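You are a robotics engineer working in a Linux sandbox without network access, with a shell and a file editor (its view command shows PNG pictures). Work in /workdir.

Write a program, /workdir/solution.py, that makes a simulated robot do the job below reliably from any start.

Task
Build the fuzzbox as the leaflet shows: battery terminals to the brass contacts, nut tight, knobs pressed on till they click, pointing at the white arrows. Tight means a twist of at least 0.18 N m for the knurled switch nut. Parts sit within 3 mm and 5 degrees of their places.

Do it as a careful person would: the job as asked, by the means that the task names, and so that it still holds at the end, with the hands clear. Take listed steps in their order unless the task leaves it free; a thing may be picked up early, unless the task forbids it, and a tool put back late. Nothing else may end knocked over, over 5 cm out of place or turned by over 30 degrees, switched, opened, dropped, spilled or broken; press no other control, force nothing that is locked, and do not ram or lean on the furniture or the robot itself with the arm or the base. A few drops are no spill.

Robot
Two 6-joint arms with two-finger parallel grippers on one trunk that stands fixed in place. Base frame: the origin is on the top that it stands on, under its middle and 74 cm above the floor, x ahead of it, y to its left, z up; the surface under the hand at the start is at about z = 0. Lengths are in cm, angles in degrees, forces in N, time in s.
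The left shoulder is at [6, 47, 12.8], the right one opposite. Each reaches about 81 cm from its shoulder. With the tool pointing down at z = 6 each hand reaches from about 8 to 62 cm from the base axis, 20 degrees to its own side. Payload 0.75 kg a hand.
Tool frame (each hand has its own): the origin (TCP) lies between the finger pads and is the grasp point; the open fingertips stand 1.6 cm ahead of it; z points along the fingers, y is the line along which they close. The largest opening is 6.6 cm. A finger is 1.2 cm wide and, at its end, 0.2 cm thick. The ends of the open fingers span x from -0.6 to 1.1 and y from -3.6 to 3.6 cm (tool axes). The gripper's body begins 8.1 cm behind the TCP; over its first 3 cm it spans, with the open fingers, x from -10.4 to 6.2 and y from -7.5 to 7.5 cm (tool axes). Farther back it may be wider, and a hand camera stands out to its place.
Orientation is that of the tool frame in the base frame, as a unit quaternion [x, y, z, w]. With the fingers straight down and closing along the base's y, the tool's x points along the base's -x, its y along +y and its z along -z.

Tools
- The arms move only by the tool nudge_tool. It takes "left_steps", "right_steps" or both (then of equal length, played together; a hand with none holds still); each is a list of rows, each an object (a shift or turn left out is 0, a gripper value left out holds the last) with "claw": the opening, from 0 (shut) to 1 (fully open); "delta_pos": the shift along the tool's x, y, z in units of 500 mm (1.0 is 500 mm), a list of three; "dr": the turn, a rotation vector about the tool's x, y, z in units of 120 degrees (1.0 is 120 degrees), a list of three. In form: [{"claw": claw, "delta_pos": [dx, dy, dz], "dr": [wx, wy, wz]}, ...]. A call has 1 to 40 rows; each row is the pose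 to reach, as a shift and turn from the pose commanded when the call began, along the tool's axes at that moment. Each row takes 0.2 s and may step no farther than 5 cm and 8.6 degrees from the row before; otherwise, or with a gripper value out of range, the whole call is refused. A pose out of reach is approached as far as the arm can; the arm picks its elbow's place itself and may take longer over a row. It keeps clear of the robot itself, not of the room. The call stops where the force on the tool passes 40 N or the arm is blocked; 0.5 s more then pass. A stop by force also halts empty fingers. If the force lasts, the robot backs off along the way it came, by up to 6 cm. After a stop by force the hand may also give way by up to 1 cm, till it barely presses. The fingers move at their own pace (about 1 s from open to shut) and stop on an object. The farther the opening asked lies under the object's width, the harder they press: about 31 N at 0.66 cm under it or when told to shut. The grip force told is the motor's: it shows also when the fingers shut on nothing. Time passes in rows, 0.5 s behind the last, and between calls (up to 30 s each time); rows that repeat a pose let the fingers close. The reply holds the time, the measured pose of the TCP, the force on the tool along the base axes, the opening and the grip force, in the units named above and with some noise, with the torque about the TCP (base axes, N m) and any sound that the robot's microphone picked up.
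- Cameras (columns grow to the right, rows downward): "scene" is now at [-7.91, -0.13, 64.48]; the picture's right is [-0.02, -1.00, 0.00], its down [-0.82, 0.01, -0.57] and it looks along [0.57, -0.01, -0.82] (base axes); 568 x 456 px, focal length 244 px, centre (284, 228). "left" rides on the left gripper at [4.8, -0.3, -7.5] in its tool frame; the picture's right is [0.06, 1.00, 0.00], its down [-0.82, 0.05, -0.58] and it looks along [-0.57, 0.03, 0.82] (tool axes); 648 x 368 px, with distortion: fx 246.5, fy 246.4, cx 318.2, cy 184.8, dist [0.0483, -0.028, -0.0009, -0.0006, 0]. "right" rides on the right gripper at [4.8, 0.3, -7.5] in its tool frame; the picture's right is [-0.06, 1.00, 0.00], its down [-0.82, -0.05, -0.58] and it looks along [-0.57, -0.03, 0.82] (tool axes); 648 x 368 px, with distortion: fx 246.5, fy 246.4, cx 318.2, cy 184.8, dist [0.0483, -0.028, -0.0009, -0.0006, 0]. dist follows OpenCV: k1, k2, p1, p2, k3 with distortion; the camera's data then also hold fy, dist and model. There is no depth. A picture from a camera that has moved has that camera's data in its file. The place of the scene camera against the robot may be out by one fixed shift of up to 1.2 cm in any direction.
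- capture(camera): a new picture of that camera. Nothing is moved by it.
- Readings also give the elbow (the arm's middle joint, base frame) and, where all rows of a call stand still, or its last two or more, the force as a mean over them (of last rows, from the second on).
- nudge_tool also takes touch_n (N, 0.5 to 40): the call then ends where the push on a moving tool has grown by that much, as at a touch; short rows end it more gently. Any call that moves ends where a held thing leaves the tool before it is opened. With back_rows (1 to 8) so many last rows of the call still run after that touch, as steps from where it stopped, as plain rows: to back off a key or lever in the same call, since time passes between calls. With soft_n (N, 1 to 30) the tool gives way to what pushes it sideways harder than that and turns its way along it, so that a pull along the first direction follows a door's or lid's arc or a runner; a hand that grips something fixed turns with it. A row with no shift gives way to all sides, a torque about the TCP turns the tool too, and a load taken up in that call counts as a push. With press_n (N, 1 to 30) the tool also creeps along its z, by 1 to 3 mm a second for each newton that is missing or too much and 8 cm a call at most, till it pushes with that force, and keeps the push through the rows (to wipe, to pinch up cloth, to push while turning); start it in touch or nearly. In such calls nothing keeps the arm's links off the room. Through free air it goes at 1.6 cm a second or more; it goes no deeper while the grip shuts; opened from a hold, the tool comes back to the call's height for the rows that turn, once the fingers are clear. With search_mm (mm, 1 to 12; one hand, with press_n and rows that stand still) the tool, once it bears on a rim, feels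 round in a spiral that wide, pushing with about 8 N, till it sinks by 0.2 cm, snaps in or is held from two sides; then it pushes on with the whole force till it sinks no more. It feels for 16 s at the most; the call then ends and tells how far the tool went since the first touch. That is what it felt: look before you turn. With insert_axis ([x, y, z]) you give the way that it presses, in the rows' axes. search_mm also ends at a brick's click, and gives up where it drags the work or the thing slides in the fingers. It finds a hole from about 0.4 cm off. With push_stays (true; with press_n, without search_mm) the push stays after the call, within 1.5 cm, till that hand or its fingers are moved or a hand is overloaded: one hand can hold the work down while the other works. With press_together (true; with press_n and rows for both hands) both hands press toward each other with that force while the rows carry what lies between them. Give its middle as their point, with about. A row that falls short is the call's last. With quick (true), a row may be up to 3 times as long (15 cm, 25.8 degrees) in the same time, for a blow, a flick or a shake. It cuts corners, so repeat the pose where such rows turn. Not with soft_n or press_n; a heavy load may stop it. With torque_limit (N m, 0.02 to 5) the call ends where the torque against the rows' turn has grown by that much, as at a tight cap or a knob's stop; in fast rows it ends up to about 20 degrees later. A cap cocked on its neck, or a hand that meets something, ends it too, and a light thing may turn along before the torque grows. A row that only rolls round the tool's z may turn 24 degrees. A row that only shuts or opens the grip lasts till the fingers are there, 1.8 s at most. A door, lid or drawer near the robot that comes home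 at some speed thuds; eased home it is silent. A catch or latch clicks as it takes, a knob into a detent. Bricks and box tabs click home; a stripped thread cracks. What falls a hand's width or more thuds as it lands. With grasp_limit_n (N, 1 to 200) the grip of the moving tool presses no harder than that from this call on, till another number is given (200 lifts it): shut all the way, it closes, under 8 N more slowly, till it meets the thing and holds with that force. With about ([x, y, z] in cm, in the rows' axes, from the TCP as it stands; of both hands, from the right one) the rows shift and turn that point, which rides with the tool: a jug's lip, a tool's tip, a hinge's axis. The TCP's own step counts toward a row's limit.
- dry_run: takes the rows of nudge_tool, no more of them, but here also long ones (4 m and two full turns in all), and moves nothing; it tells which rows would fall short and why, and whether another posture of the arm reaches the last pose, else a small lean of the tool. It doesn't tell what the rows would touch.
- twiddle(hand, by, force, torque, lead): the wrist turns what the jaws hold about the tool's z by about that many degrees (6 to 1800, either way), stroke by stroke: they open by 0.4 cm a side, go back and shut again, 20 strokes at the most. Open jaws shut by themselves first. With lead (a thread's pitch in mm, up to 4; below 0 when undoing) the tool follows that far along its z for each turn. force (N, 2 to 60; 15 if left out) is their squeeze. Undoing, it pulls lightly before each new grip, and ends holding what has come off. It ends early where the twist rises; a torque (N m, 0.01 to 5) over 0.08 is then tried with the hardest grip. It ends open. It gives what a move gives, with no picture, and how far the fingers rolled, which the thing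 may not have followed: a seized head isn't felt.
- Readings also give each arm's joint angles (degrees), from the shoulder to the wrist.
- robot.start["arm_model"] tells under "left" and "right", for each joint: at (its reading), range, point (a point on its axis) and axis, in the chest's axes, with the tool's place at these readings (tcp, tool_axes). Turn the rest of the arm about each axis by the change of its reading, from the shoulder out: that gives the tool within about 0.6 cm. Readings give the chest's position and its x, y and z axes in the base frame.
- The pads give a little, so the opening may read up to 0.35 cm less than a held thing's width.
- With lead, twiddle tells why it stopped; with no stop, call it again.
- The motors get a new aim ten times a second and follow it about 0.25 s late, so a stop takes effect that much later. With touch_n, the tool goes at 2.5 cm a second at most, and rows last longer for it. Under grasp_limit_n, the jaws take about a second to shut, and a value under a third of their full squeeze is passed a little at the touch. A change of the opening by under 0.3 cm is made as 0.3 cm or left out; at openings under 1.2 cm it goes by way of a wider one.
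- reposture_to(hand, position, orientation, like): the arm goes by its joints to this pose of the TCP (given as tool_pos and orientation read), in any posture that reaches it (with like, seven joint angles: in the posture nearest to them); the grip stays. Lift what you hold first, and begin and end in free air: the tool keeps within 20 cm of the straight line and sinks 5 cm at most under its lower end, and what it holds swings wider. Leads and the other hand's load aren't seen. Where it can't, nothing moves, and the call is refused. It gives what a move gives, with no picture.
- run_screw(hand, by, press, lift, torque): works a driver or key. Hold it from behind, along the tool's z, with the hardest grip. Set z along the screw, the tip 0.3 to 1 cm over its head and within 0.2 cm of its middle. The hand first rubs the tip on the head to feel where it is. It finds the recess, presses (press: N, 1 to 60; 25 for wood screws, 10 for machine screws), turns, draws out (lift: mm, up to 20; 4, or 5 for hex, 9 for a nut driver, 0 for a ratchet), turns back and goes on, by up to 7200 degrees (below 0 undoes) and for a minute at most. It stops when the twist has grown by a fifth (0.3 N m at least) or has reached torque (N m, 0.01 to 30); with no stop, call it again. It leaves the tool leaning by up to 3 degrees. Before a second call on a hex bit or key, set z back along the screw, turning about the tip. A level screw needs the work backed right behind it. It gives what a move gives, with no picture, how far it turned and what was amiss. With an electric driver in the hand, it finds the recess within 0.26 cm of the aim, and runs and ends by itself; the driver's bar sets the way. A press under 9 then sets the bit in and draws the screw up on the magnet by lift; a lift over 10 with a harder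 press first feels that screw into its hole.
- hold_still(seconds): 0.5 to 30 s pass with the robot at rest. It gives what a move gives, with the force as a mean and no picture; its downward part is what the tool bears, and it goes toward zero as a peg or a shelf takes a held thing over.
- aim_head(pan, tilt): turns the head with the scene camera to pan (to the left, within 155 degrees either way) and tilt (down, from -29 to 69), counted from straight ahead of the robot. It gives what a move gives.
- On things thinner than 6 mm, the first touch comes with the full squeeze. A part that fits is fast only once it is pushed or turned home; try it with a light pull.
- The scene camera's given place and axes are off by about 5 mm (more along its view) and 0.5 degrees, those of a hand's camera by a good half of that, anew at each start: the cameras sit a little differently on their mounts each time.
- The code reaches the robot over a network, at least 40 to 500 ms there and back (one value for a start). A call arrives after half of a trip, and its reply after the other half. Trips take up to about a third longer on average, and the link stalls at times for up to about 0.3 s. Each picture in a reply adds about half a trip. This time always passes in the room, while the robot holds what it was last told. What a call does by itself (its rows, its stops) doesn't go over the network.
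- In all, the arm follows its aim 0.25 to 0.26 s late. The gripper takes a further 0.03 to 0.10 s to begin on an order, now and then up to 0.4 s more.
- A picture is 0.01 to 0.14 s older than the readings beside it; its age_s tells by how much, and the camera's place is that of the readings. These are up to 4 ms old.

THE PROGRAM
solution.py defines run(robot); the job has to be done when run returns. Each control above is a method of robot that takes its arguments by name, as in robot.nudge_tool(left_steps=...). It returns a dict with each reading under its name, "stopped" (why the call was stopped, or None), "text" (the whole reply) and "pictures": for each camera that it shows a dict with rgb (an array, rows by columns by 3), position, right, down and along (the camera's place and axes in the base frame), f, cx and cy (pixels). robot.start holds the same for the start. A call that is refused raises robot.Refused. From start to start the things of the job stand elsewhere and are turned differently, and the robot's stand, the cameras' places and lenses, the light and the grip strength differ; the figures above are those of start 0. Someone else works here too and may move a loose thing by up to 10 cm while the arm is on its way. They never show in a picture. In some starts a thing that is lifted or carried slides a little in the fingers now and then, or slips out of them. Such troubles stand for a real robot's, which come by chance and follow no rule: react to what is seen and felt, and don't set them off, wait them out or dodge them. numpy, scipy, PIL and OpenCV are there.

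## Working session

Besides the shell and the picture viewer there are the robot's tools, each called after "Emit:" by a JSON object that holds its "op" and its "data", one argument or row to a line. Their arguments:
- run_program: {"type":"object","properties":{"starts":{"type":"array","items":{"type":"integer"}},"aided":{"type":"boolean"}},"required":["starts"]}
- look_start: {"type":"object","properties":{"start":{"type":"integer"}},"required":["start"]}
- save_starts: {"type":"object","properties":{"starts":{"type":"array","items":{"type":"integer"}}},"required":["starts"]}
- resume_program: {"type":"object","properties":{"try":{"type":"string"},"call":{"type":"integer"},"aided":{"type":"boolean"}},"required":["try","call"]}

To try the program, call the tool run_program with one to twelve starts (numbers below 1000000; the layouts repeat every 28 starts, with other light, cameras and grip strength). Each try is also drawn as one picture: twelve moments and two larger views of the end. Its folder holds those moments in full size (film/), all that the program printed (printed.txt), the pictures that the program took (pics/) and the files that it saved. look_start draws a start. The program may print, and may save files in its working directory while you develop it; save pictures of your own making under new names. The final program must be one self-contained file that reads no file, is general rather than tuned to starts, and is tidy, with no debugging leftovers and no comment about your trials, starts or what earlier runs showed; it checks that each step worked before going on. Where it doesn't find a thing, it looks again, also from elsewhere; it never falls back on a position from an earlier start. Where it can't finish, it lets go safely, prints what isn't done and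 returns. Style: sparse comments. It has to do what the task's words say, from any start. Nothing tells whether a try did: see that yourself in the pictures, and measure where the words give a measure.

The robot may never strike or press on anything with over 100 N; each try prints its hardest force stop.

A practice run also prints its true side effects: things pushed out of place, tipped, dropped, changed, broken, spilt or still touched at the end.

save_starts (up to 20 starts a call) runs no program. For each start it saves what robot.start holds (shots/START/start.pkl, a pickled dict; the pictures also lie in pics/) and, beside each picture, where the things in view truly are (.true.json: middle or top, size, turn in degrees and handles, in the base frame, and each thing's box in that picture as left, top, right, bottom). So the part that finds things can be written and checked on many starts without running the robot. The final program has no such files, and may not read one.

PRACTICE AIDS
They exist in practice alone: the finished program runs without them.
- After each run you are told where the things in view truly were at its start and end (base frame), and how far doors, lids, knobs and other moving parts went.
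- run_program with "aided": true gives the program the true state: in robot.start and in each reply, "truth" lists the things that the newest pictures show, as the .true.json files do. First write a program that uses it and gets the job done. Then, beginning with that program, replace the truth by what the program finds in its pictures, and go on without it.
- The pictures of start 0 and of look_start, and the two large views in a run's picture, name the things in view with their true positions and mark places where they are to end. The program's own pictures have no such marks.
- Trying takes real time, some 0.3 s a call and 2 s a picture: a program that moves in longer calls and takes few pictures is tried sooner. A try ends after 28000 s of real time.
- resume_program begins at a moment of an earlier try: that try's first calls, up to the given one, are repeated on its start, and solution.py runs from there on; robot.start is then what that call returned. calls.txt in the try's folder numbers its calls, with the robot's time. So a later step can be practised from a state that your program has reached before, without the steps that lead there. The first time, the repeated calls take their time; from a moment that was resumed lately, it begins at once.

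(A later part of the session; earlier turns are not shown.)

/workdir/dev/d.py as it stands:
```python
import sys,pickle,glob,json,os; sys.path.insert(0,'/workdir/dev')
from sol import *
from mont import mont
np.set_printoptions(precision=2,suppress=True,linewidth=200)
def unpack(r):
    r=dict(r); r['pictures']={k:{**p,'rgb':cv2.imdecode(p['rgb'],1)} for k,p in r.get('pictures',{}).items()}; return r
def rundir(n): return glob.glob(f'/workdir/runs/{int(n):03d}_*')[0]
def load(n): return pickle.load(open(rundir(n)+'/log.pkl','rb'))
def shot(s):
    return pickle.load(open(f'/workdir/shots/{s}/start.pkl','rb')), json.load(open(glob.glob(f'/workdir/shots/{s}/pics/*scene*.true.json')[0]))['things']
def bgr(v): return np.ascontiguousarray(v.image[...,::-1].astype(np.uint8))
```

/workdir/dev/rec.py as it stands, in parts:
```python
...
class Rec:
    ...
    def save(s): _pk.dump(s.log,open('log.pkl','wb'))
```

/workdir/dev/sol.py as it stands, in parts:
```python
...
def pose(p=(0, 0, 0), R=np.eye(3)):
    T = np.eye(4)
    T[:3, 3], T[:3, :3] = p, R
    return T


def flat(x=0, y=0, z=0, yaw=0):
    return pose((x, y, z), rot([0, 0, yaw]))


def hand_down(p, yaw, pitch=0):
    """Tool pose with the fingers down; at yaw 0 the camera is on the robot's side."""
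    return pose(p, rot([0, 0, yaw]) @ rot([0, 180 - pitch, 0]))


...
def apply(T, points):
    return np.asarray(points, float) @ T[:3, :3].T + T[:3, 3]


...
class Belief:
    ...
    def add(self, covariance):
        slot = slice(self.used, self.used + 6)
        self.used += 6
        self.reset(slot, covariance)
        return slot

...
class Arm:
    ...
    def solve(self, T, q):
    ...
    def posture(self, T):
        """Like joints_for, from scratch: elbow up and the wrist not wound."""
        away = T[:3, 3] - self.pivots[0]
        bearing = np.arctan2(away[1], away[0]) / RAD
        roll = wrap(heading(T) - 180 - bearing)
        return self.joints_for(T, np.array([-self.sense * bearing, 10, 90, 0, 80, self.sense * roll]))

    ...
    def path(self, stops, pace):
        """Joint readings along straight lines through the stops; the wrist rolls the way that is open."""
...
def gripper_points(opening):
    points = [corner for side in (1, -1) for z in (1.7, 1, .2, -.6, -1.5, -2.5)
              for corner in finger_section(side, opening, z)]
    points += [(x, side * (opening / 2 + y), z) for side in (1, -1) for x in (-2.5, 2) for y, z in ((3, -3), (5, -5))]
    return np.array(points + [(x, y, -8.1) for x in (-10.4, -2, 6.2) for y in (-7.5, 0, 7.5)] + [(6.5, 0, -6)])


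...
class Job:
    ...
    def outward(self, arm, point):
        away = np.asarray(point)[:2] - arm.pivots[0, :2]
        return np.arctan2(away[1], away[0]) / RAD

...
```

View /workdir/start0/pics/000_scene.png

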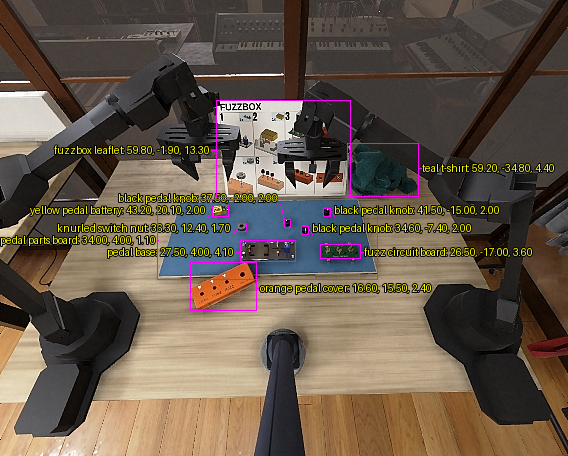

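```bash
cd /workdir && cut -c1-170 runs/013_start4/printed.txt | sed -n 1,140p
```

```text
[2] t=3.4 left to [27. 35. 20.] yaw -30 err [-0.18 -0.03  0.32] [-0.76 -0.63  0.09] f [ 3.6 -3.5  1.7] w 6.6 
[3] t=6.4 right to [ 27. -35.  20.] yaw 30 err [-0.29 -0.25  0.4 ] [ 1.14 -0.29  0.27] f [3.6 2.8 1.3] w 6.6 
[5] t=10.8 right to [25.37  0.28 16.  ] yaw 30 err [ 0.02 -0.01  1.21] [ 1.08 -0.82 -0.08] f [-1.9 -6.5 -2.1] w 6.6 
  [6] right base ok  n=314/336 share=0.93 surprise=3.2 step=[-2.26 -0.85  0.13  4.27  0.57  2.01]
[7] t=16.5 right to [29.55  0.06 10.91] yaw -50 err [-0.08  0.2   0.85] [ 0.86 -0.58  0.15] f [-4.2 -6.3 -0.5] w 6.6 
  [8] right base ok  n=327/345 share=0.95 surprise=2.1 step=[-0.23  0.17  0.35 -0.18  0.71  0.3 ]
[9] t=20.1 right to [27.55  2.71 11.48] yaw 0 err [-0.01  0.02  0.75] [ 0.9  -0.54  0.  ] f [-1.5 -8.7 -2.3] w 6.6 
  [10] right base ok  n=429/477 share=0.90 surprise=1.0 step=[-0.07  0.02 -0.02  0.21  0.15  0.04]
[11] t=24.8 right to [27.1   0.56 11.23] yaw 85 err [-0.02 -0.01  0.43] [ 0.41 -0.67 -0.02] f [ 3.6  6.4 -0.3] w 6.6 
  [12] right base ok  n=281/320 share=0.88 surprise=1.5 step=[-0.13 -0.01  0.07  0.1  -0.06 -0.01]
[13] t=28.6 right to [ 27. -35.  20.] yaw 30 err [-0.   -0.09  0.18] [ 0.67  0.13 -0.33] f [3.2 2.3 0.8] w 6.6 
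[14] t=32.0 left to [23.84  6.64 15.93] yaw -30 err [ 0.19 -0.13  0.78] [-0.67 -1.18 -0.08] f [-1.4  4.7 -1.4] w 6.6 
  [15] left base ok  n=309/337 share=0.92 surprise=1.7 step=[ 1.14  0.08  0.16  0.29 -1.93  2.64]
[16] t=37.5 left to [28.84  7.35 10.87] yaw 50 err [ 0.08 -0.14  0.43] [-0.46 -0.38  0.21] f [-4.2  5.6 -1.1] w 6.6 
  [17] left base ok  n=296/307 share=0.96 surprise=1.6 step=[-0.1  -0.09 -0.13  0.58 -0.02  0.36]
[18] t=41.2 left to [26.76  4.81 11.49] yaw 0 err [ 0.2  -0.01  0.31] [-0.05 -0.22 -0.13] f [-2.9  7.3 -2.4] w 6.6 
  [19] left base ok  n=427/479 share=0.89 surprise=0.7 step=[-0.04  0.01 -0.04  0.12  0.04  0.  ]
[20] t=46.0 left to [26.33  6.97 11.23] yaw -85 err [0.03 0.01 0.07] [-0.22 -0.27  0.16] f [ 2.4 -7.2  0.9] w 6.6 
  [21] left base ok  n=357/379 share=0.94 surprise=1.9 step=[ 0.12  0.14  0.06  0.64 -0.2   0.07]
[22] t=49.5 left to [27. 35. 20.] yaw -30 err [ 0.15 -0.04 -0.01] [-0.46  0.17  0.11] f [ 0.6 -0.8 -3.3] w 6.6 
CHECKPOINT a call 23
[24] t=52.5 left to [33.73 21.33  9.85] yaw -22 err [ 0.01 -0.06  0.23] [-0.33 -0.38 -0.33] f [-4.   3.4  0.4] w 6.6 
  [25] left battery ok  n=76/79 share=0.96 surprise=0.8 step=[-0.   -0.    0.12  0.01 -0.08 -0.01]
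[27] t=61.3 left to [33.42 21.93  5.87] yaw -177 err [ 0.2  -0.11  0.17] [-0.04 -0.2  -0.13] f [ 0.7 -0.5  2.9] w 3.9 
  [28] left battery ok  n=97/99 share=0.98 surprise=0.7 step=[ 0.07  0.03 -0.02  0.02 -0.15  0.03]
[29] t=62.9 left to [33.39 21.91  4.42] yaw -177 err [ 0.13 -0.07  0.25] [-0.25 -0.22 -0.01] f [ 1.1 -0.9  3. ] w 3.9 
[30] t=64.0 left to [33.39 21.91  3.32] yaw -177 err [ 0.05 -0.26  0.1 ] [-0.24 -0.11 -0.21] f [0.9 0.  2.6] w 3.9 
[31] t=65.2 left to [33.39 21.91  3.32] yaw -177 err [ 0.04 -0.07 -0.01] [-0.12 -0.11 -0.21] f [ 0.5 -2.1  1.6] w 3.9 
  [32] left battery ok  n=96/104 share=0.92 surprise=1.2 step=[ 0.06  0.   -0.06 -0.24 -0.27 -0.11]
gripped 2.55
[34] t=68.8 left to [33.43 21.86  5.34] yaw -177 err [-0.09  0.05 -0.12] [ 0.34  0.17 -0.16] f [ 0.1  1.2 -5.1] w 2.55 
  [35] left battery ok  n=69/87 share=0.79 surprise=1.5 step=[ 0.06  0.01 -0.09  0.51 -2.61 -0.21]
[36] t=73.7 left to [26.34  5.76  7.43] yaw -90 err [-0.06  0.36 -0.32] [ 0.97 -0.19  0.37] f [-2.3  3.5  0.7] w 2.55 
  [37] left battery ok  n=62/77 share=0.81 surprise=0.6 step=[ 0.01  0.02  0.01  0.39 -0.5   0.2 ]
  [37] left base ok  n=228/244 share=0.93 surprise=1.1 step=[ 0.05  0.04  0.05  0.33 -0.01 -0.08]
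[38] t=75.4 left to [26.39  5.74  6.12] yaw -90 err [-0.01  0.12  0.07] [-0.17 -0.15  0.07] f [-0.6 -0.7  1.8] w 2.55 
  [39] left battery ok  n=65/82 share=0.79 surprise=0.3 step=[-0.01 -0.    0.01 -0.06  0.19  0.16]
  [39] left base ok  n=249/274 share=0.91 surprise=0.6 step=[-0.01  0.   -0.02  0.1  -0.01 -0.01]
CHECKPOINT bat0 call 39
[40] t=77.3 left to [26.39  5.75  5.2 ] yaw -91 err [ 0.    0.04 -0.04] [ 0.18 -0.05  0.25] f [ 0.2 -1.9  1.7] w 2.55 
   offset [-0.05  0.01  1.26  0.05  0.18  0.25]
[41] t=78.7 left to [26.39  5.75  4.4 ] yaw -91 err [0.02 0.02 0.03] [ 0.01 -0.06  0.19] f [ 0.7 -0.6  3.7] w 2.55 
   offset [-0.02  0.02  0.53  0.06  0.01  0.19]
[42] t=80.1 left to [26.39  5.75  3.9 ] yaw -91 err [0.06 0.01 0.24] [-0.15 -0.07  0.2 ] f [ 0.3 -1.2  6.6] w 2.55 
   offset [-0.    0.06  0.24  0.07 -0.15  0.2 ]
[43] t=81.5 left to [26.39  5.75  3.7 ] yaw -91 err [0.06 0.03 0.31] [-0.07 -0.16  0.2 ] f [0.3 0.3 7.2] w 2.55 
   offset [-0.03  0.07  0.1   0.16 -0.07  0.2 ]
  [44] left battery ok  n=67/86 share=0.78 surprise=0.4 step=[-0.01 -0.01  0.    0.21  0.29  0.06]
  [44] left base ok  n=249/288 share=0.86 surprise=0.9 step=[ 0.04  0.04  0.01  0.07 -0.17  0.  ]
   seen offset [0.01 0.   0.11 0.37 0.57 0.13]
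[46] t=84.8 left to [26.34  5.88  7.07] yaw -91 err [-0.04 -0.03 -0.07] [0.19 0.09 0.15] f [ 0.4 -0.3 -3.9] w 3.55 
  [47] left base ok  n=292/314 share=0.93 surprise=0.7 step=[-0.01 -0.03  0.02  0.01  0.05 -0.02]
  [47] left battery ok  n=108/110 share=0.98 surprise=1.5 step=[-0.06 -0.01  0.17 -0.17  1.85 -0.43]
battery [-0.04 -0.01  0.27  0.2   2.4  -0.29]
CHECKPOINT bat1 call 47
[48] t=88.5 left to [27. 35. 20.] yaw -30 err [-0.29 -0.07 -0.28] [-0.72  0.15  0.06] f [ 4.  -2.8  1.5] w 6.6 
[49] t=91.5 right to [ 25.1 -16.4  14. ] yaw 90 err [0.13 0.3  0.4 ] [ 0.39 -0.58  0.4 ] f [-1.8 -3.1 -1.1] w 6.6 
  [50] right circuit board ok  n=224/231 share=0.97 surprise=0.6 step=[ 0.    0.   -0.08 -0.2  -0.27  0.  ]
[51] t=94.8 right to [ 25.19 -16.67   6.87] yaw 90 err [-0.07  0.15  0.32] [ 0.3  -0.36  0.21] f [-0.2  0.3  2.5] w 5.7 
  [52] right circuit board ok  n=293/311 share=0.94 surprise=1.4 step=[ 0.04  0.08  0.01 -0.15  0.2  -0.12]
[53] t=96.7 right to [ 25.25 -16.72   4.47] yaw 90 err [-0.03  0.1   0.16] [0.32 0.07 0.12] f [0.7 1.8 2.4] w 5.7 
[54] t=97.9 right to [ 25.25 -16.72   3.37] yaw 90 err [ 0.04 -0.04  0.14] [ 0.09 -0.31 -0.4 ] f [1.1 0.4 2.6] w 5.7 
  [55] right circuit board ok  n=307/334 share=0.92 surprise=1.2 step=[ 0.    0.05  0.03  0.19  0.18 -0.07]
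gripped 4.3
[57] t=101.7 right to [ 25.27 -16.77   5.4 ] yaw 89 err [-0.05 -0.05 -0.03] [-0.    0.   -0.01] f [-0.8  0.3 -4.2] w 4.3 
  [58] right circuit board ok  n=274/302 share=0.91 surprise=0.7 step=[ 0.02  0.02  0.05  0.19  0.05 -0.1 ]
[59] t=105.8 right to [26.34  6.13  8.84] yaw 89 err [0.04 0.01 1.62] [ 1.23 -0.71 -0.09] f [0.4 0.3 0.3] w 4.3 
  [60] right circuit board ok  n=270/298 share=0.91 surprise=0.2 step=[-0.01  0.   -0.02  0.05  0.17  0.04]
  [60] right base BAD n=0/0 share=0.00 surprise=0.0 step=[0. 0. 0. 0. 0. 0.]
[61] t=107.7 right to [26.34  6.12  7.05] yaw 89 err [-0.03 -0.09 -0.26] [-0.14 -0.01 -0.08] f [0.9 0.7 1.7] w 4.3 
  [62] right circuit board ok  n=273/300 share=0.91 surprise=0.2 step=[ 0.01 -0.    0.02 -0.01 -0.24 -0.02]
  [62] right base BAD n=0/0 share=0.00 surprise=0.0 step=[0. 0. 0. 0. 0. 0.]
CHECKPOINT cir0 call 62
[63] t=109.8 right to [26.34  6.13  6.13] yaw 89 err [ 0.07 -0.04 -0.25] [-0.2   0.17  0.23] f [-1.4 -2.2  0.9] w 4.3 
   offset [ 0.05  0.07  1.06 -0.17 -0.2   0.23]
[64] t=111.2 right to [26.34  6.13  5.33] yaw 89 err [ 0.03  0.06 -0.16] [-0.05 -0.   -0.  ] f [1.9 1.4 2.9] w 4.3 
   offset [-0.06  0.03  0.34  0.   -0.05 -0.  ]
[65] t=112.6 right to [26.34  6.13  4.83] yaw 89 err [0.03 0.11 0.09] [-0.05 -0.01 -0.02] f [ 2.6  5.  12.4] w 4.3 
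   offset [-0.1   0.03  0.09  0.01 -0.05 -0.02]
[66] t=114.0 right to [26.34  6.13  4.63] yaw 89 err [0.03 0.1  0.29] [ 0.11 -0.01 -0.11] f [ 1.7  5.6 14.3] w 4.3 
   offset [-0.11  0.03  0.09  0.01  0.11 -0.11]
  [67] right circuit board ok  n=227/237 share=0.96 surprise=0.2 step=[-0.01  0.   -0.   -0.1   0.06  0.03]
  [67] right base ok  n=94/94 share=1.00 surprise=1.3 step=[-0.04  0.04  0.01  0.02  0.29 -0.14]
   seen offset [-0.12 -0.07  0.07 -0.03 -0.05  0.13]
[69] t=117.4 right to [26.26  6.09  7.86] yaw 90 err [-0.08  0.02 -0.03] [ 0.12  0.08 -0.17] f [ 1.7  4.1 -1.3] w 5.61 
  [70] right base ok  n=133/133 share=1.00 surprise=1.6 step=[ 0.01 -0.03  0.12 -0.04  0.03  0.03]
  [70] right circuit board ok  n=266/284 share=0.94 surprise=0.7 step=[-0.02 -0.   -0.11 -0.2   0.12  0.01]
  [70] right circuit board ok  n=265/283 share=0.94 surprise=0.2 step=[-0.    0.   -0.01 -0.    0.01  0.  ]
circuit board [-0.14 -0.08 -0.04 -0.22  0.08  0.14]
CHECKPOINT cir1 call 70
[71] t=122.1 right to [ 27. -35.  20.] yaw 30 err [-0.2   0.27 -0.05] [0.49 0.66 0.32] f [3.9 2.7 1.3] w 6.6 
[72] t=124.3 left to [33.1  29.88 13.5 ] yaw 5 err [-0.11 -0.08 -0.15] [-0.18  0.21 -0.1 ] f [-4.2  3.6 -1.1] w 6.6 
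  [73] left cover BAD n=135/221 share=0.61 surprise=0.7 step=[-0.    0.01 -0.16  3.12  0.02 -0.01]
  [73] left cover ok  n=197/198 share=0.99 surprise=0.5 step=[-0.    0.   -0.17 -0.83 -0.15 -0.  ]
[74] t=129.6 left to [31.92 29.34  7.35] yaw 4 err [ 0.08 -0.09  0.1 ] [-0.26 -0.02  0.36] f [2.  0.8 3.3] w 6.6 
  [75] left cover ok  n=224/227 share=0.99 surprise=1.5 step=[ 0.09  0.07 -0.    0.19 -0.26  0.04]
[76] t=131.2 left to [31.99 29.39  5.65] yaw 4 err [ 0.02 -0.11  0.  ] [-0.32  0.1   0.04] f [ 1.  -0.9  3.2] w 6.6 
[77] t=132.4 left to [31.99 29.39  4.55] yaw 4 err [-0.02 -0.11  0.03] [-0.16 -0.14  0.08] f [ 1.  -0.5  2.5] w 6.6 
  [78] left cover ok  n=158/209 share=0.76 surprise=1.3 step=[0.02 0.05 0.01 0.17 0.07 0.07]
gripped 5.74
[80] t=136.0 left to [31.96 29.29  6.54] yaw 4 err [ 0.02 -0.02 -0.27] [ 0.3   0.39 -0.05] f [ 0.4 -0.5 -6.4] w 5.74 
  [81] left cover ok  n=133/203 share=0.66 surprise=1.5 step=[ 0.06 -0.02  0.06 -0.96 -0.67  0.12]
[82] t=141.1 left to [26.32  3.63 11.53] yaw -91 err [ 0.24  0.18 -0.17] [ 0.77 -0.28 -0.12] f [-3.3  6.9 -2.6] w 5.74 
  [83] left cover ok  n=187/200 share=0.94 surprise=0.9 step=[-0.03  0.03 -0.03  0.72  0.65 -0.01]
  [83] left base BAD n=0/0 share=0.00 surprise=0.0 step=[0. 0. 0. 0. 0. 0.]
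  [83] left circuit board BAD n=0/0 share=0.00 surprise=0.0 step=[0. 0. 0. 0. 0. 0.]
[84] t=142.8 left to [26.33  3.64  9.26] yaw -91 err [ 0.11  0.   -0.09] [ 0.35 -0.44 -0.08] f [ 0.  -1.1  2.2] w 5.74 
  [85] left cover ok  n=186/201 share=0.93 surprise=0.3 step=[ 0.01  0.01 -0.    0.17  0.04  0.01]
  [85] left base BAD n=0/0 share=0.00 surprise=0.0 step=[0. 0. 0. 0. 0. 0.]
  [85] left circuit board BAD n=0/0 share=0.00 surprise=0.0 step=[0. 0. 0. 0. 0. 0.]
CHECKPOINT cov0 call 85
[86] t=144.7 left to [26.33  3.65  7.87] yaw -91 err [ 0.06  0.04 -0.03] [ 0.46 -0.05 -0.04] f [-0.8 -1.5  1.4] w 5.74 
   offset [-0.06  0.07  2.57  0.04  0.46 -0.05]
[87] t=146.1 left to [26.33  3.65  7.07] yaw -91 err [0.08 0.05 0.04] [ 0.46 -0.05 -0.03] f [ 0.3 -0.8  1. ] w 5.74 
   offset [-0.07  0.09  1.84  0.05  0.46 -0.03]
[88] t=147.5 left to [26.33  3.65  6.47] yaw -91 err [0.08 0.05 0.06] [ 0.46 -0.06 -0.01] f [ 0.5 -1.3  1.9] w 5.74 
   offset [-0.08  0.09  1.27  0.05  0.46 -0.01]
[89] t=148.8 left to [26.33  3.65  5.77] yaw -91 err [0.07 0.09 0.07] [0.38 0.02 0.01] f [ 0.7 -2.4  1.5] w 5.74 
   offset [-0.12  0.07  0.57 -0.02  0.38  0.  ]
[90] t=150.2 left to [26.33  3.65  5.27] yaw -91 err [0.01 0.02 0.09] [ 0.31 -0.07  0.02] f [ 1.3 -1.2  1.3] w 5.74 
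   offset [-0.04  0.01  0.09  0.07  0.31  0.02]
[91] t=151.6 left to [26.33  3.65  5.07] yaw -91 err [0.01 0.01 0.16] [ 0.31 -0.07  0.02] f [ 1.4 -1.5  2.9] w 5.74 
   offset [-0.03  0.01 -0.04  0.07  0.31  0.02]
  [92] left cover ok  n=176/192 share=0.92 surprise=0.3 step=[ 0.02 -0.    0.01 -0.1  -0.53  0.03]
  [92] left base ok  n=40/49 share=0.82 surprise=1.2 step=[ 0.08  0.05 -0.02  0.03 -0.11  0.05]
  [92] left circuit board ok  n=35/50 share=0.70 surprise=3.7 step=[-0.03 -0.03  0.2   0.08 -0.15  0.14]
   seen offset [ 0.03 -0.04 -0.11  0.03 -0.05 -0.11]
[94] t=155.0 left to [26.3   3.69  8.57] yaw -91 err [ 0.06  0.08 -0.01] [ 0.13 -0.14  0.  ] f [ 0.8  0.5 -3.6] w 6.6 
  [95] left cover ok  n=216/217 share=1.00 surprise=0.6 step=[-0.03 -0.05  0.03 -0.46 -0.07 -0.07]
  [95] left circuit board BAD n=28/36 share=0.78 surprise=1.7 step=[ 0.02 -0.04  0.08 -0.03 -0.   -0.15]
  [95] left base BAD n=27/31 share=0.87 surprise=1.0 step=[ 0.01 -0.03 -0.05 -0.02  0.03 -0.03]
  [95] left cover ok  n=215/216 share=1.00 surprise=0.1 step=[-0.   -0.    0.   -0.04  0.   -0.  ]
cover [ 0.02 -0.07 -0.07 -0.43 -0.14 -0.18]
CHECKPOINT cov1 call 95
```

```bash
cd /workdir && cut -c1-200 runs/020_start4/printed.txt | tail -32; cut -c1-420 runs/021_start4/printed.txt | head -24; ls runs/021_start4 runs/021_start4/film; python3 - <<'E'
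import sys; sys.path.insert(0,'dev')
from d import *
L=load(21)
for e in L:
    if e['name']=='nudge_tool' and e['reply'].get('heard'): print(e['reply']['text']); print({k:v for k,v in e['reply'].items() if k not in('text',)}); break
E
```

```text
  [179] right cover ok  n=137/139 share=0.99 surprise=0.7 step=[ 0.    0.02 -0.   -0.02  0.07 -0.01]
  [179] right circuit board BAD n=13/25 share=0.52 surprise=4.5 step=[ 0.16  0.05 -0.17 -0.11 -0.1  -0.11]
  [179] right base BAD n=0/0 share=0.00 surprise=0.0 step=[ 0.05  0.05 -0.01 -0.02  0.01  0.05]
CHECKPOINT k0 call 179
[180] t=308.8 right to [26.2   2.9   8.91] yaw 106 err [-0.02  0.01 -0.11] [-0.36  0.17 -0.12] f [1.2 2.3 2.1] w 1.84 
   offset [ 0.   -0.03  1.29 -0.17 -0.37 -0.12] []
[181] t=310.1 right to [26.2   2.9   8.61] yaw 106 err [ 0.13 -0.03  0.05] [-0.33  0.01 -0.14] f [-0.2 -1.7  1.4] w 1.84 
   offset [ 0.04  0.13  1.15 -0.01 -0.34 -0.14] []
[182] t=311.5 right to [26.2   2.9   8.31] yaw 106 err [ 0.04  0.03 -0.16] [-0.16 -0.14 -0.04] f [2.  1.1 1.6] w 1.84 
   offset [-0.02  0.05  0.64  0.14 -0.16 -0.04] []
[183] t=312.9 right to [26.2   2.9   8.01] yaw 106 err [ 0.03 -0.01 -0.2 ] [-0.15 -0.14  0.08] f [0.6 2.  1.7] w 1.84 
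   offset [ 0.02  0.04  0.3   0.14 -0.15  0.09] []
[184] t=314.3 right to [26.2   2.9   7.81] yaw 106 err [ 0.07 -0.04 -0.02] [-0.1   0.11 -0.07] f [-0.8 -0.4  1. ] w 1.84 
   offset [ 0.04  0.07  0.28 -0.11 -0.1  -0.07] []
[185] t=315.7 right to [26.2   2.9   7.61] yaw 106 err [ 0.06  0.02 -0.04] [ 0.07 -0.03 -0.1 ] f [1.3 1.7 3.7] w 1.83 
   offset [-0.02  0.06  0.06  0.03  0.07 -0.1 ] []
[186] t=317.0 right to [26.2   2.9   7.41] yaw 106 err [0.05 0.04 0.14] [ 0.01 -0.12  0.06] f [ 0.  -0.5  7.6] w 1.81 
   offset [-0.04  0.06  0.04  0.12  0.01  0.06] []
[187] t=318.4 right to [26.2   2.9   7.21] yaw 106 err [0.06 0.03 0.33] [ 0.03 -0.28  0.05] f [1.9 1.1 9.8] w 1.81 
   offset [-0.03  0.07  0.03  0.28  0.03  0.05] []
  [188] right knob ok  n=38/42 share=0.90 surprise=1.3 step=[ 0.09  0.03  0.06  0.7  -2.34 -2.44]
  [188] right cover ok  n=127/129 share=0.98 surprise=0.8 step=[-0.    0.02 -0.05  0.02 -0.03 -0.01]
  [188] right circuit board BAD n=10/35 share=0.29 surprise=3.1 step=[ 0.09  0.04 -0.13 -0.06 -0.12 -0.12]
  [188] right base BAD n=0/0 share=0.00 surprise=0.0 step=[ 0.05  0.14 -0.04 -0.09  0.    0.15]
   seen offset [ 0.04  0.01  0.12  0.98 -2.23 -2.4 ]
CHECKPOINT k1 call 188
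  [190] right cover ok  n=138/138 share=1.00 surprise=0.9 step=[-0.03 -0.02  0.01  0.03  0.01  0.02]
  [190] right circuit board BAD n=13/40 share=0.33 surprise=3.0 step=[ 0.09  0.04 -0.11 -0.04 -0.06 -0.26]
  [190] right base BAD n=0/0 share=0.00 surprise=0.0 step=[ 0.1   0.12 -0.04 -0.04  0.    0.11]
  [190] right knob ok  n=54/64 share=0.84 surprise=1.3 step=[ 0.12 -0.    0.13 -0.13 -0.82 -0.12]
   seen offset [ 0.14 -0.    0.25  0.82 -3.03 -2.52]
CHECKPOINT k2 call 190
[189] t=320.2 right to [26.2   2.89  6.96] yaw 109 err [0.07 0.02 0.58] [-1.    0.16  0.01] f [ 2.   1.2 14.5] w 1.81 
   offset [ 0.02  0.06  0.08 -0.15 -1.    0.01] clock: 320.2 | right_tool_pos: [27.06, 3.9, 7.21] | right_ft_force: [2.0, 1.2, 14.5] | right_mean force: [0.52, 1.38, 14.56] | right_wrist_torque: [-0.32, 0.07, -0.02] | right_gripper_width: 1.81 | right_gripper_force: 23.8 | right_joint angles: [67.4, 40.4, 0.0, 58.6, 0.2, 76.8, -43.5] ['stopped', 'text', 'clock', 'chest position', 'chest axes', 'head pan, tilt', 'pict
[190] t=321.6 right to [26.2   2.89  6.76] yaw 109 err [0.07 0.01 0.77] [-0.43  0.17 -0.19] f [ 1.   0.4 15. ] w 1.81 
   offset [ 0.01  0.06  0.07 -0.17 -0.43 -0.19] clock: 321.6 | right_tool_pos: [27.06, 3.89, 7.21] | right_ft_force: [1.0, 0.4, 15.0] | right_mean force: [0.32, 0.66, 15.35] | right_wrist_torque: [-0.35, 0.07, -0.04] | right_gripper_width: 1.81 | right_gripper_force: 23.8 | right_joint angles: [67.3, 39.8, 0.0, 59.6, 0.5, 75.7, -43.5] ['stopped', 'text', 'clock', 'chest position', 'chest axes', 'head pan, tilt', 'pic
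[191] t=322.9 right to [26.2   2.89  6.56] yaw 109 err [ 0.06 -0.03  0.85] [ 0.29 -0.22 -0.18] f [ 1.9 -0.1 16.5] w 1.81 
   offset [ 0.01  0.07 -0.05  0.21  0.3  -0.18] clock: 322.9 | right_tool_pos: [27.05, 3.86, 7.11] | right_ft_force: [1.9, -0.1, 16.5] | right_mean force: [0.65, -0.84, 16.32] | right_wrist_torque: [-0.36, 0.18, -0.01] | right_gripper_width: 1.81 | right_gripper_force: 24.1 | right_joint angles: [67.4, 39.1, 0.0, 61.1, 0.4, 74.1, -43.6] | heard: snap ['stopped', 'text', 'clock', 'chest position', 'chest axes', 'head 
[192] t=324.3 right to [26.2   2.89  6.36] yaw 109 err [ 0.06 -0.02  1.05] [ 0.46 -0.19 -0.19] f [-0.2 -2.7 17.7] w 1.81 
   offset [-0.    0.07 -0.05  0.19  0.46 -0.19] clock: 324.3 | right_tool_pos: [27.05, 3.87, 7.11] | right_ft_force: [-0.2, -2.7, 17.7] | right_mean force: [0.51, -1.27, 17.13] | right_wrist_torque: [-0.32, 0.18, 0.03] | right_gripper_width: 1.81 | right_gripper_force: 24.1 | right_joint angles: [67.4, 39.0, 0.0, 61.4, 0.4, 73.8, -43.6] ['stopped', 'text', 'clock', 'chest position', 'chest axes', 'head pan, tilt', 'p
[193] t=325.7 right to [26.2   2.89  6.16] yaw 109 err [ 0.07 -0.02  1.25] [ 0.48 -0.35 -0.2 ] f [-0.3 -3.7 17.9] w 1.81 
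   offset [-0.    0.08 -0.05  0.35  0.48 -0.2 ] clock: 325.7 | right_tool_pos: [27.05, 3.87, 7.11] | right_ft_force: [-0.3, -3.7, 17.9] | right_mean force: [-0.89, -3.58, 18.26] | right_wrist_torque: [-0.37, 0.15, 0.0] | right_gripper_width: 1.81 | right_gripper_force: 23.9 | right_joint angles: [67.4, 39.0, 0.0, 61.4, 0.4, 73.7, -43.6] ['stopped', 'text', 'clock', 'chest position', 'chest axes', 'head pan, tilt', 'p
[194] t=327.1 right to [26.2   2.89  5.86] yaw 109 err [ 0.07 -0.01  1.54] [ 0.73 -0.4  -0.22] f [-0.5 -4.  20.1] w 1.81 
   offset [-0.02  0.08 -0.06  0.39  0.74 -0.22] clock: 327.1 | right_tool_pos: [27.05, 3.88, 7.11] | right_ft_force: [-0.5, -4.0, 20.1] | right_mean force: [-1.11, -4.47, 20.14] | right_wrist_torque: [-0.39, 0.19, 0.02] | right_gripper_width: 1.81 | right_gripper_force: 23.7 | right_joint angles: [67.4, 38.8, 0.0, 61.8, 0.4, 73.3, -43.6] ['stopped', 'text', 'clock', 'chest position', 'chest axes', 'head pan, tilt', '
  [195] right knob ok  n=40/41 share=0.98 surprise=1.7 step=[ 0.1   0.03  0.08  1.19 -3.85 -1.48]
  [195] right cover ok  n=129/130 share=0.99 surprise=0.9 step=[-0.04 -0.   -0.01  0.04 -0.   -0.01]
  [195] right circuit board BAD n=5/30 share=0.17 surprise=2.4 step=[ 0.07  0.03 -0.1  -0.06 -0.05 -0.01]
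  [195] right base BAD n=0/0 share=0.00 surprise=0.0 step=[ 0.09  0.12 -0.05 -0.05  0.    0.12]
   seen offset [ 0.11  0.02  0.04  1.74 -3.05 -1.63]
[196] t=328.9 right to [26.21  2.84  7.41] yaw 110 err [ 0.1  -0.03  0.01] [-1.41  0.46  0.04] f [ 1.6  2.4 12. ] w 1.81 
  [198] right cover ok  n=134/135 share=0.99 surprise=1.2 step=[-0.01 -0.03  0.02  0.03 -0.08 -0.  ]
  [198] right circuit board BAD n=13/44 share=0.30 surprise=2.7 step=[ 0.07  0.05 -0.11 -0.1  -0.06 -0.21]
  [198] right base BAD n=0/0 share=0.00 surprise=0.0 step=[ 0.09  0.11 -0.07 -0.05  0.    0.11]
  [198] right knob ok  n=53/67 share=0.79 surprise=1.7 step=[ 0.1  -0.07  0.12  1.32 -1.89 -1.15]
   seen offset [ 0.16  0.02  0.13  0.85 -3.28 -1.08]
[199] t=332.2 right to [26.21  2.78  9.75] yaw 110 err [ 0.14 -0.04 -0.01] [ 0.05 -0.21 -0.31] f [ 0.7  0.6 -2.9] w 3.21 
runs/021_start4:
calls.txt
cp_k3.pkl
film
film.png
log.pkl
pics
printed.txt
solution.py

runs/021_start4/film:
00_273s.png
01_273s.png
02_290s.png
03_290s.png
04_307s.png
05_307s.png
06_323s.png
07_323s.png
08_340s.png
09_340s.png
10_351s.png
11_351s.png
clock: 322.9
left_tool_pos: [27.73, 35.02, 20.1]
left_orientation: [0.238, 0.971, -0.001, 0.02]
left_ft_force: [1.4, -0.5, -0.4]
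left_mean force: [0.83, -0.8, 0.05]
left_wrist_torque: [-0.01, -0.02, 0.0]
left_gripper_width: 6.6
left_gripper_force: 0.1
left_joint angles: [29.3, -22.2, 0.0, 117.5, -0.4, 82.6, 1.7]
left_elbow: [0.87, 49.8, 42.8]
right_tool_pos: [27.05, 3.86, 7.11]
right_orientation: [0.822, -0.567, -0.014, -0.048]
right_ft_force: [1.9, -0.1, 16.5]
right_mean force: [0.65, -0.84, 16.32]
right_wrist_torque: [-0.36, 0.18, -0.01]
right_gripper_width: 1.81
right_gripper_force: 24.1
right_joint angles: [67.4, 39.1, 0.0, 61.1, 0.4, 74.1, -43.6]
right_elbow: [15.11, -25.28, 32.29]
right joints allow a turn about the tool's z of: [220.0, -130.0]
chest position: [-0.01, 0.01, 12.79]
chest axes: [[1.0, 0.0, 0.0001], [0.0, 1.0, 0.0], [-0.0001, 0.0, 1.0]]
head pan, tilt: [2.9, 57.0]
heard: snap
{'stopped': None, 'clock': 322.9, 'left_tool_pos': [27.73, 35.02, 20.1], 'left_orientation': [0.238, 0.971, -0.001, 0.02], 'left_ft_force': [1.4, -0.5, -0.4], 'left_mean force': [0.83, -0.8, 0.05], 'left_wrist_torque': [-0.01, -0.02, 0.0], 'left_gripper_width': 6.6, 'left_gripper_force': 0.1, 'left_joint angles': [29.3, -22.2, 0.0, 117.5, -0.4, 82.6, 1.7], 'left_elbow': [0.87, 49.8, 42.8], 'right_tool_pos': [27.05, 3.86, 7.11], 'right_orientation': [0.822, -0.567, -0.014, -0.048], 'right_ft_force': [1.9, -0.1, 16.5], 'right_mean force': [0.65, -0.84, 16.32], 'right_wrist_torque': [-0.36, 0.18, -0.01], 'right_gripper_width': 1.81, 'right_gripper_force': 24.1, 'right_joint angles': [67.4, 39.1, 0.0, 61.1, 0.4, 74.1, -43.6], 'right_elbow': [15.11, -25.28, 32.29], "right joints allow a turn about the tool's z of": [220.0, -130.0], 'chest position': [-0.01, 0.01, 12.79], 'chest axes': [[1.0, 0.0, 0.0001], [0.0, 1.0, 0.0], [-0.0001, 0.0, 1.0]], 'head pan, tilt': [2.9, 57.0], 'heard': 'snap', 'pictures': {}}
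```

```bash
cd /workdir && python3 - <<'E'
import sys; sys.path.insert(0,'dev')
from d import *
seen=set()
for n in range(8,22):
    try: L=load(n)
    except Exception as e: continue
    for e in L:
        r=e.get('reply') if isinstance(e,dict) else None
        if not r: continue
        extra=[l for l in r.get('text','').split('\n') if not l.startswith(('clock','left','right','chest','head '))]
        k=(e['name'],str(r.get('stopped'))[:40],' '.join(extra)[:30])
        if k not in seen and e['name']!='capture':
            seen.add(k); print(n,e['name'],'| stopped:',r.get('stopped'),'|',' '.join(extra)[:300])
print()
for s in range(28):
    st,th=shot(s)
    print(s,' '.join(f"{t['name'].split()[-1]}({t['middle'][0]:.0f},{t['middle'][1]:.0f})" for t in th if 'middle' in t and any(w in t['name'] for w in('knob','nut','battery','cover'))))
print(th[0])
E
ls -la --time-style=full-iso runs/013_start4 | head -8
```

```text
9 start | stopped: None | 
9 nudge_tool | stopped: None | 
9 aim_head | stopped: None | 
12 start | stopped: None | taken
14 twiddle | stopped: it turns too hard, or the strokes slip, at about 0.06 N m | fingers rolled: 172.0 strokes: 6 stopped: it turns too hard, or the strokes slip, at about 0.06 N m
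14 twiddle | stopped: the jaws are shut, and hold nothing | fingers rolled: 0.0 strokes: 0 stopped: the jaws are shut, and hold nothing
16 twiddle | stopped: None | fingers rolled: 360.0 strokes: 6
16 twiddle | stopped: None | fingers rolled: 323.0 strokes: 6
16 twiddle | stopped: None | fingers rolled: 200.0 strokes: 5
17 nudge_tool | stopped: stopped in row 7 (left hand): the held thing left the tool; the commanded pose is now the measured one | stopped in row 7 (left hand): the held thing left the tool; the commanded pose is now the measured one
19 reposture_to | stopped: None | 
19 nudge_tool | stopped: stopped in row 39 (left hand): the torque grew by the amount asked; the commanded pose is now the measured one | stopped in row 39 (left hand): the torque grew by the amount asked; the commanded pose is now the measured one
19 hold_still | stopped: None | 
19 nudge_tool | stopped: stopped in row 23 (left hand): the torque grew by the amount asked; the commanded pose is now the measured one | stopped in row 23 (left hand): the torque grew by the amount asked; the commanded pose is now the measured one
19 nudge_tool | stopped: stopped in row 3 (left hand): the torque grew by the amount asked; the commanded pose is now the measured one | stopped in row 3 (left hand): the torque grew by the amount asked; the commanded pose is now the measured one
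19 nudge_tool | stopped: stopped in row 4 (left hand): the torque grew by the amount asked; the commanded pose is now the measured one | stopped in row 4 (left hand): the torque grew by the amount asked; the commanded pose is now the measured one
19 nudge_tool | stopped: stopped in row 35 (left hand): the torque grew by the amount asked; the commanded pose is now the measured one | stopped in row 35 (left hand): the torque grew by the amount asked; the commanded pose is now the measured one
21 nudge_tool | stopped: None | heard: snap

0 
1 
2 
3 
4 
5 
6 
7 
8 
9 
10 
11 
12 
13 
14 
15 
16 
17 
18 
19 
20 
21 
22 
23 
24 
25 
26 
27 
{'name': 'yellow pedal battery', 'centre': [38.3, 23.6, 2.0], 'size': [4.8, 2.6, 1.8], 'yaw': -116.0, 'tilt': 0, 'foot_top_z': [1.1, 2.9], 'box': [217, 255, 235, 271]}
total 30936
drwxr-xr-x  4 agent agent     4096 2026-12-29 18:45:13.740913603 +0000 .
drwxr-xr-x 21 agent agent     4096 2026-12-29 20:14:34.585109538 +0000 ..
-rw-r--r--  1 agent agent     1918 1970-01-01 00:00:00.000000000 +0000 calls.txt
-rw-r--r--  1 agent agent  2335620 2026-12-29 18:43:12.591099029 +0000 cp_a.pkl
-rw-r--r--  1 agent agent  2335622 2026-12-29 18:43:33.641025425 +0000 cp_bat0.pkl
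-rw-r--r--  1 agent agent  2335627 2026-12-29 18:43:45.256166032 +0000 cp_bat1.pkl
-rw-r--r--  1 agent agent  2335628 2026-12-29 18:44:05.729953342 +0000 cp_cir0.pkl
```

```bash
cd /workdir && python3 - <<'E'
import sys; sys.path.insert(0,'dev')
from d import *
for s in range(28):
    st,th=shot(s)
    print(s,' '.join(f"{t['name'].split()[-1][:3]}({t['centre'][0]:.0f},{t['centre'][1]:.0f})" for t in th if any(w in t['name'] for w in('knob','nut','battery','cover'))))
class R: pass
r=R(); r.start=shot(4)[0]; j=Job(r)
for bx in (27.5,22.5):
  B=flat(bx,4,1.42,-90)
  spot=apply(B,(-6.9,-1.4,3.7))
  for p in (40,50,60,65):
    H=hand_down(spot,j.outward(j.left,spot),p)@pose((-.87,0,-1.7))
    print(bx,p,j.left.posture(H),apply(H,gripper_points(0))[:,2].min(), apply(H,[(6.5,0,-6),(6.2,7.5,-8.1),(-10.4,0,-8.1)]).ravel())
print(j.left.limits)
E
```

```text
0 bat(43,20) cov(17,16) nut(36,12) kno(38,-2) kno(35,-7) kno(42,-15)
1 bat(40,26) cov(19,16) nut(36,13) kno(42,-6) kno(38,-8) kno(39,-16)
2 bat(37,16) cov(38,29) nut(43,13) kno(35,-2) kno(40,-6) kno(44,-12)
3 bat(35,24) cov(37,31) nut(42,12) kno(43,-5) kno(38,-10) kno(42,-15)
4 bat(35,22) cov(33,30) nut(38,10) kno(38,-2) kno(42,-7) kno(39,-16)
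5 bat(43,26) cov(29,27) nut(39,12) kno(38,-4) kno(41,-8) kno(43,-18)
6 bat(35,27) cov(28,24) nut(40,13) kno(38,-2) kno(42,-8) kno(40,-16)
7 bat(35,22) cov(37,31) nut(37,14) kno(43,-5) kno(43,-12) kno(35,-16)
8 bat(38,28) cov(27,18) nut(42,12) kno(40,-4) kno(38,-8) kno(42,-14)
9 bat(39,28) cov(28,24) nut(37,22) kno(38,-2) kno(35,-6) kno(38,-12)
10 bat(42,14) cov(22,19) nut(35,12) kno(39,-3) kno(43,-5) kno(42,-16)
11 bat(43,17) cov(36,30) nut(38,10) kno(43,-2) kno(42,-8) kno(38,-14)
12 bat(42,17) cov(25,19) nut(38,10) kno(41,-3) kno(39,-10) kno(40,-16)
13 bat(38,17) cov(29,27) nut(30,10) kno(36,-3) kno(32,-8) kno(38,-11)
14 bat(37,22) cov(28,24) nut(38,14) kno(43,-2) kno(37,-6) kno(44,-18)
15 bat(41,21) cov(38,31) nut(40,13) kno(43,-5) kno(38,-8) kno(42,-11)
16 bat(40,28) cov(19,14) nut(43,17) kno(38,-2) kno(38,-8) kno(40,-13)
17 bat(31,22) cov(22,24) nut(38,14) kno(36,-3) kno(37,-10) kno(34,-16)
18 bat(37,23) cov(25,26) nut(34,12) kno(36,-4) kno(32,-8) kno(38,-14)
19 bat(38,16) cov(32,30) nut(43,14) kno(37,-3) kno(38,-8) kno(35,-16)
20 bat(43,24) cov(30,26) nut(42,15) kno(41,-3) kno(35,-7) kno(44,-15)
21 bat(43,23) cov(28,24) nut(40,17) kno(38,-2) kno(36,-10) kno(38,-18)
22 bat(40,30) cov(29,31) nut(37,20) kno(38,-2) kno(43,-8) kno(42,-12)
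23 bat(43,16) cov(34,32) nut(38,10) kno(38,-2) kno(36,-7) kno(40,-18)
24 bat(38,21) cov(28,30) nut(36,13) kno(38,-6) kno(32,-16) kno(34,-20)
25 bat(37,14) cov(35,27) nut(38,10) kno(36,-4) kno(41,-7) kno(43,-12)
26 bat(36,16) cov(34,30) nut(34,10) kno(38,-6) kno(32,-8) kno(36,-18)
27 bat(38,24) cov(34,31) nut(38,10) kno(40,-4) kno(42,-10) kno(40,-18)
27.5 40 None 5.122571150438747 [21.59 18.99  7.4  27.6  23.62  9.2  27.24  8.86 19.87]
27.5 50 None 5.123064177772476 [21.47 19.21  5.76 27.33 24.1   7.34 25.97 11.13 20.05]
27.5 60 None 4.094276976693607 [21.49 19.19  4.09 27.23 24.29  5.4  24.71 13.39 19.78]
27.5 65 None 3.271647774387046 [21.55 19.08  3.27 27.24 24.28  4.43 24.1  14.5  19.48]
22.5 40 None 5.122571150438747 [17.52 19.44  7.4  24.01 23.37  9.2  22.    8.75 19.87]
22.5 50 None 5.123064177772476 [17.43 19.68  5.76 23.8  23.88  7.34 21.   11.14 20.05]
22.5 60 None 4.094276976693607 [17.44 19.65  4.09 23.71 24.08  5.4  20.   13.53 19.78]
22.5 65 None 3.271647774387046 [17.49 19.53  3.27 23.72 24.07  4.43 19.51 14.7  19.48]
[[-175.  175.]
 [-104.   70.]
 [   2.  178.]
 [-175.  175.]
 [-105.  126.]
 [-175.  175.]]
```

```bash
cd /workdir && python3 - <<'E'
import sys; sys.path.insert(0,'dev')
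from d import *
class R: pass
r=R(); r.start=shot(4)[0]; j=Job(r)
a=j.left
print(a.pivots,a.axes,a.tool0)
for bx in (27.5,22.5):
  B=flat(bx,4,1.42,-90)
  spot=apply(B,(-6.9,-1.4,3.7))
  q=None
  for p in (0,10,20,25,30,35,40,50,60):
    H=hand_down(spot,j.outward(j.left,spot),p)@pose((-.87,0,-1.7))
    q=a.posture(H) if q is None else a.solve(H,q)
    print(bx,p,q)
E
```

```text
[[ 5.99 47.01  7.99]
 [ 5.99 47.01 12.79]
 [ 9.37 43.13 42.94]
 [21.92 28.7  48.81]
 [28.19 21.49 51.74]
 [28.14 21.56 41.26]] [[ 0.    0.   -1.  ]
 [ 0.75  0.66  0.  ]
 [ 0.75  0.66  0.  ]
 [-0.63  0.72 -0.29]
 [ 0.75  0.66  0.  ]
 [ 0.01 -0.01  1.  ]] [[-1.    0.   -0.   28.09]
 [ 0.    1.    0.01 21.62]
 [ 0.    0.01 -1.   31.76]
 [ 0.    0.    0.    1.  ]]
27.5 0 [60.89 18.16 96.78 -0.   65.11 -0.05]
27.5 10 [ 60.89  11.98 106.46  -0.    51.61  -0.05]
27.5 20 [ 60.89   6.73 115.73  -0.    37.59  -0.05]
27.5 25 [ 60.89   4.54 120.2   -0.    30.31  -0.05]
27.5 30 [ 60.89   2.7  124.52  -0.    22.82  -0.05]
27.5 35 [ 60.89   1.28 128.69  -0.    15.07  -0.05]
27.5 40 [ 60.89   0.34 132.68   0.     7.03  -0.05]
27.5 50 [ 60.88   0.23 139.96  -0.01 -10.14  -0.04]
27.5 60 [ 60.88   3.04 145.96  -0.01 -28.95  -0.04]
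22.5 0 [ 67.3   14.47 102.4   -0.    63.18  -0.05]
22.5 10 [ 67.3    8.37 111.61  -0.    50.07  -0.05]
22.5 20 [ 67.29   3.14 120.54  -0.    36.37  -0.05]
22.5 25 [ 67.29   0.94 124.87  -0.    29.23  -0.05]
22.5 30 [ 67.29  -0.89 129.09  -0.    21.85  -0.05]
22.5 35 [ 67.29  -2.31 133.18  -0.    14.18  -0.05]
22.5 40 [ 67.29  -3.24 137.11   0.01   6.17  -0.06]
22.5 50 [ 67.29  -3.21 144.33  -0.01 -11.07  -0.04]
22.5 60 [ 67.29   0.01 150.34  -0.01 -30.3   -0.04]
```

```bash
cd /workdir && ls runs/018_start4/film && python3 -c "
from PIL import Image
im=Image.open('runs/018_start4/film/'+sorted(__import__('os').listdir('runs/018_start4/film'))[5]); print(im.size); im.save('tmp/a.png')"
```

```text
00_183s.png
01_195s.png
02_207s.png
03_219s.png
04_231s.png
05_247s.png
06_260s.png
07_274s.png
08_288s.png
09_304s.png
10_320s.png
11_323s.png
(640, 400)
```

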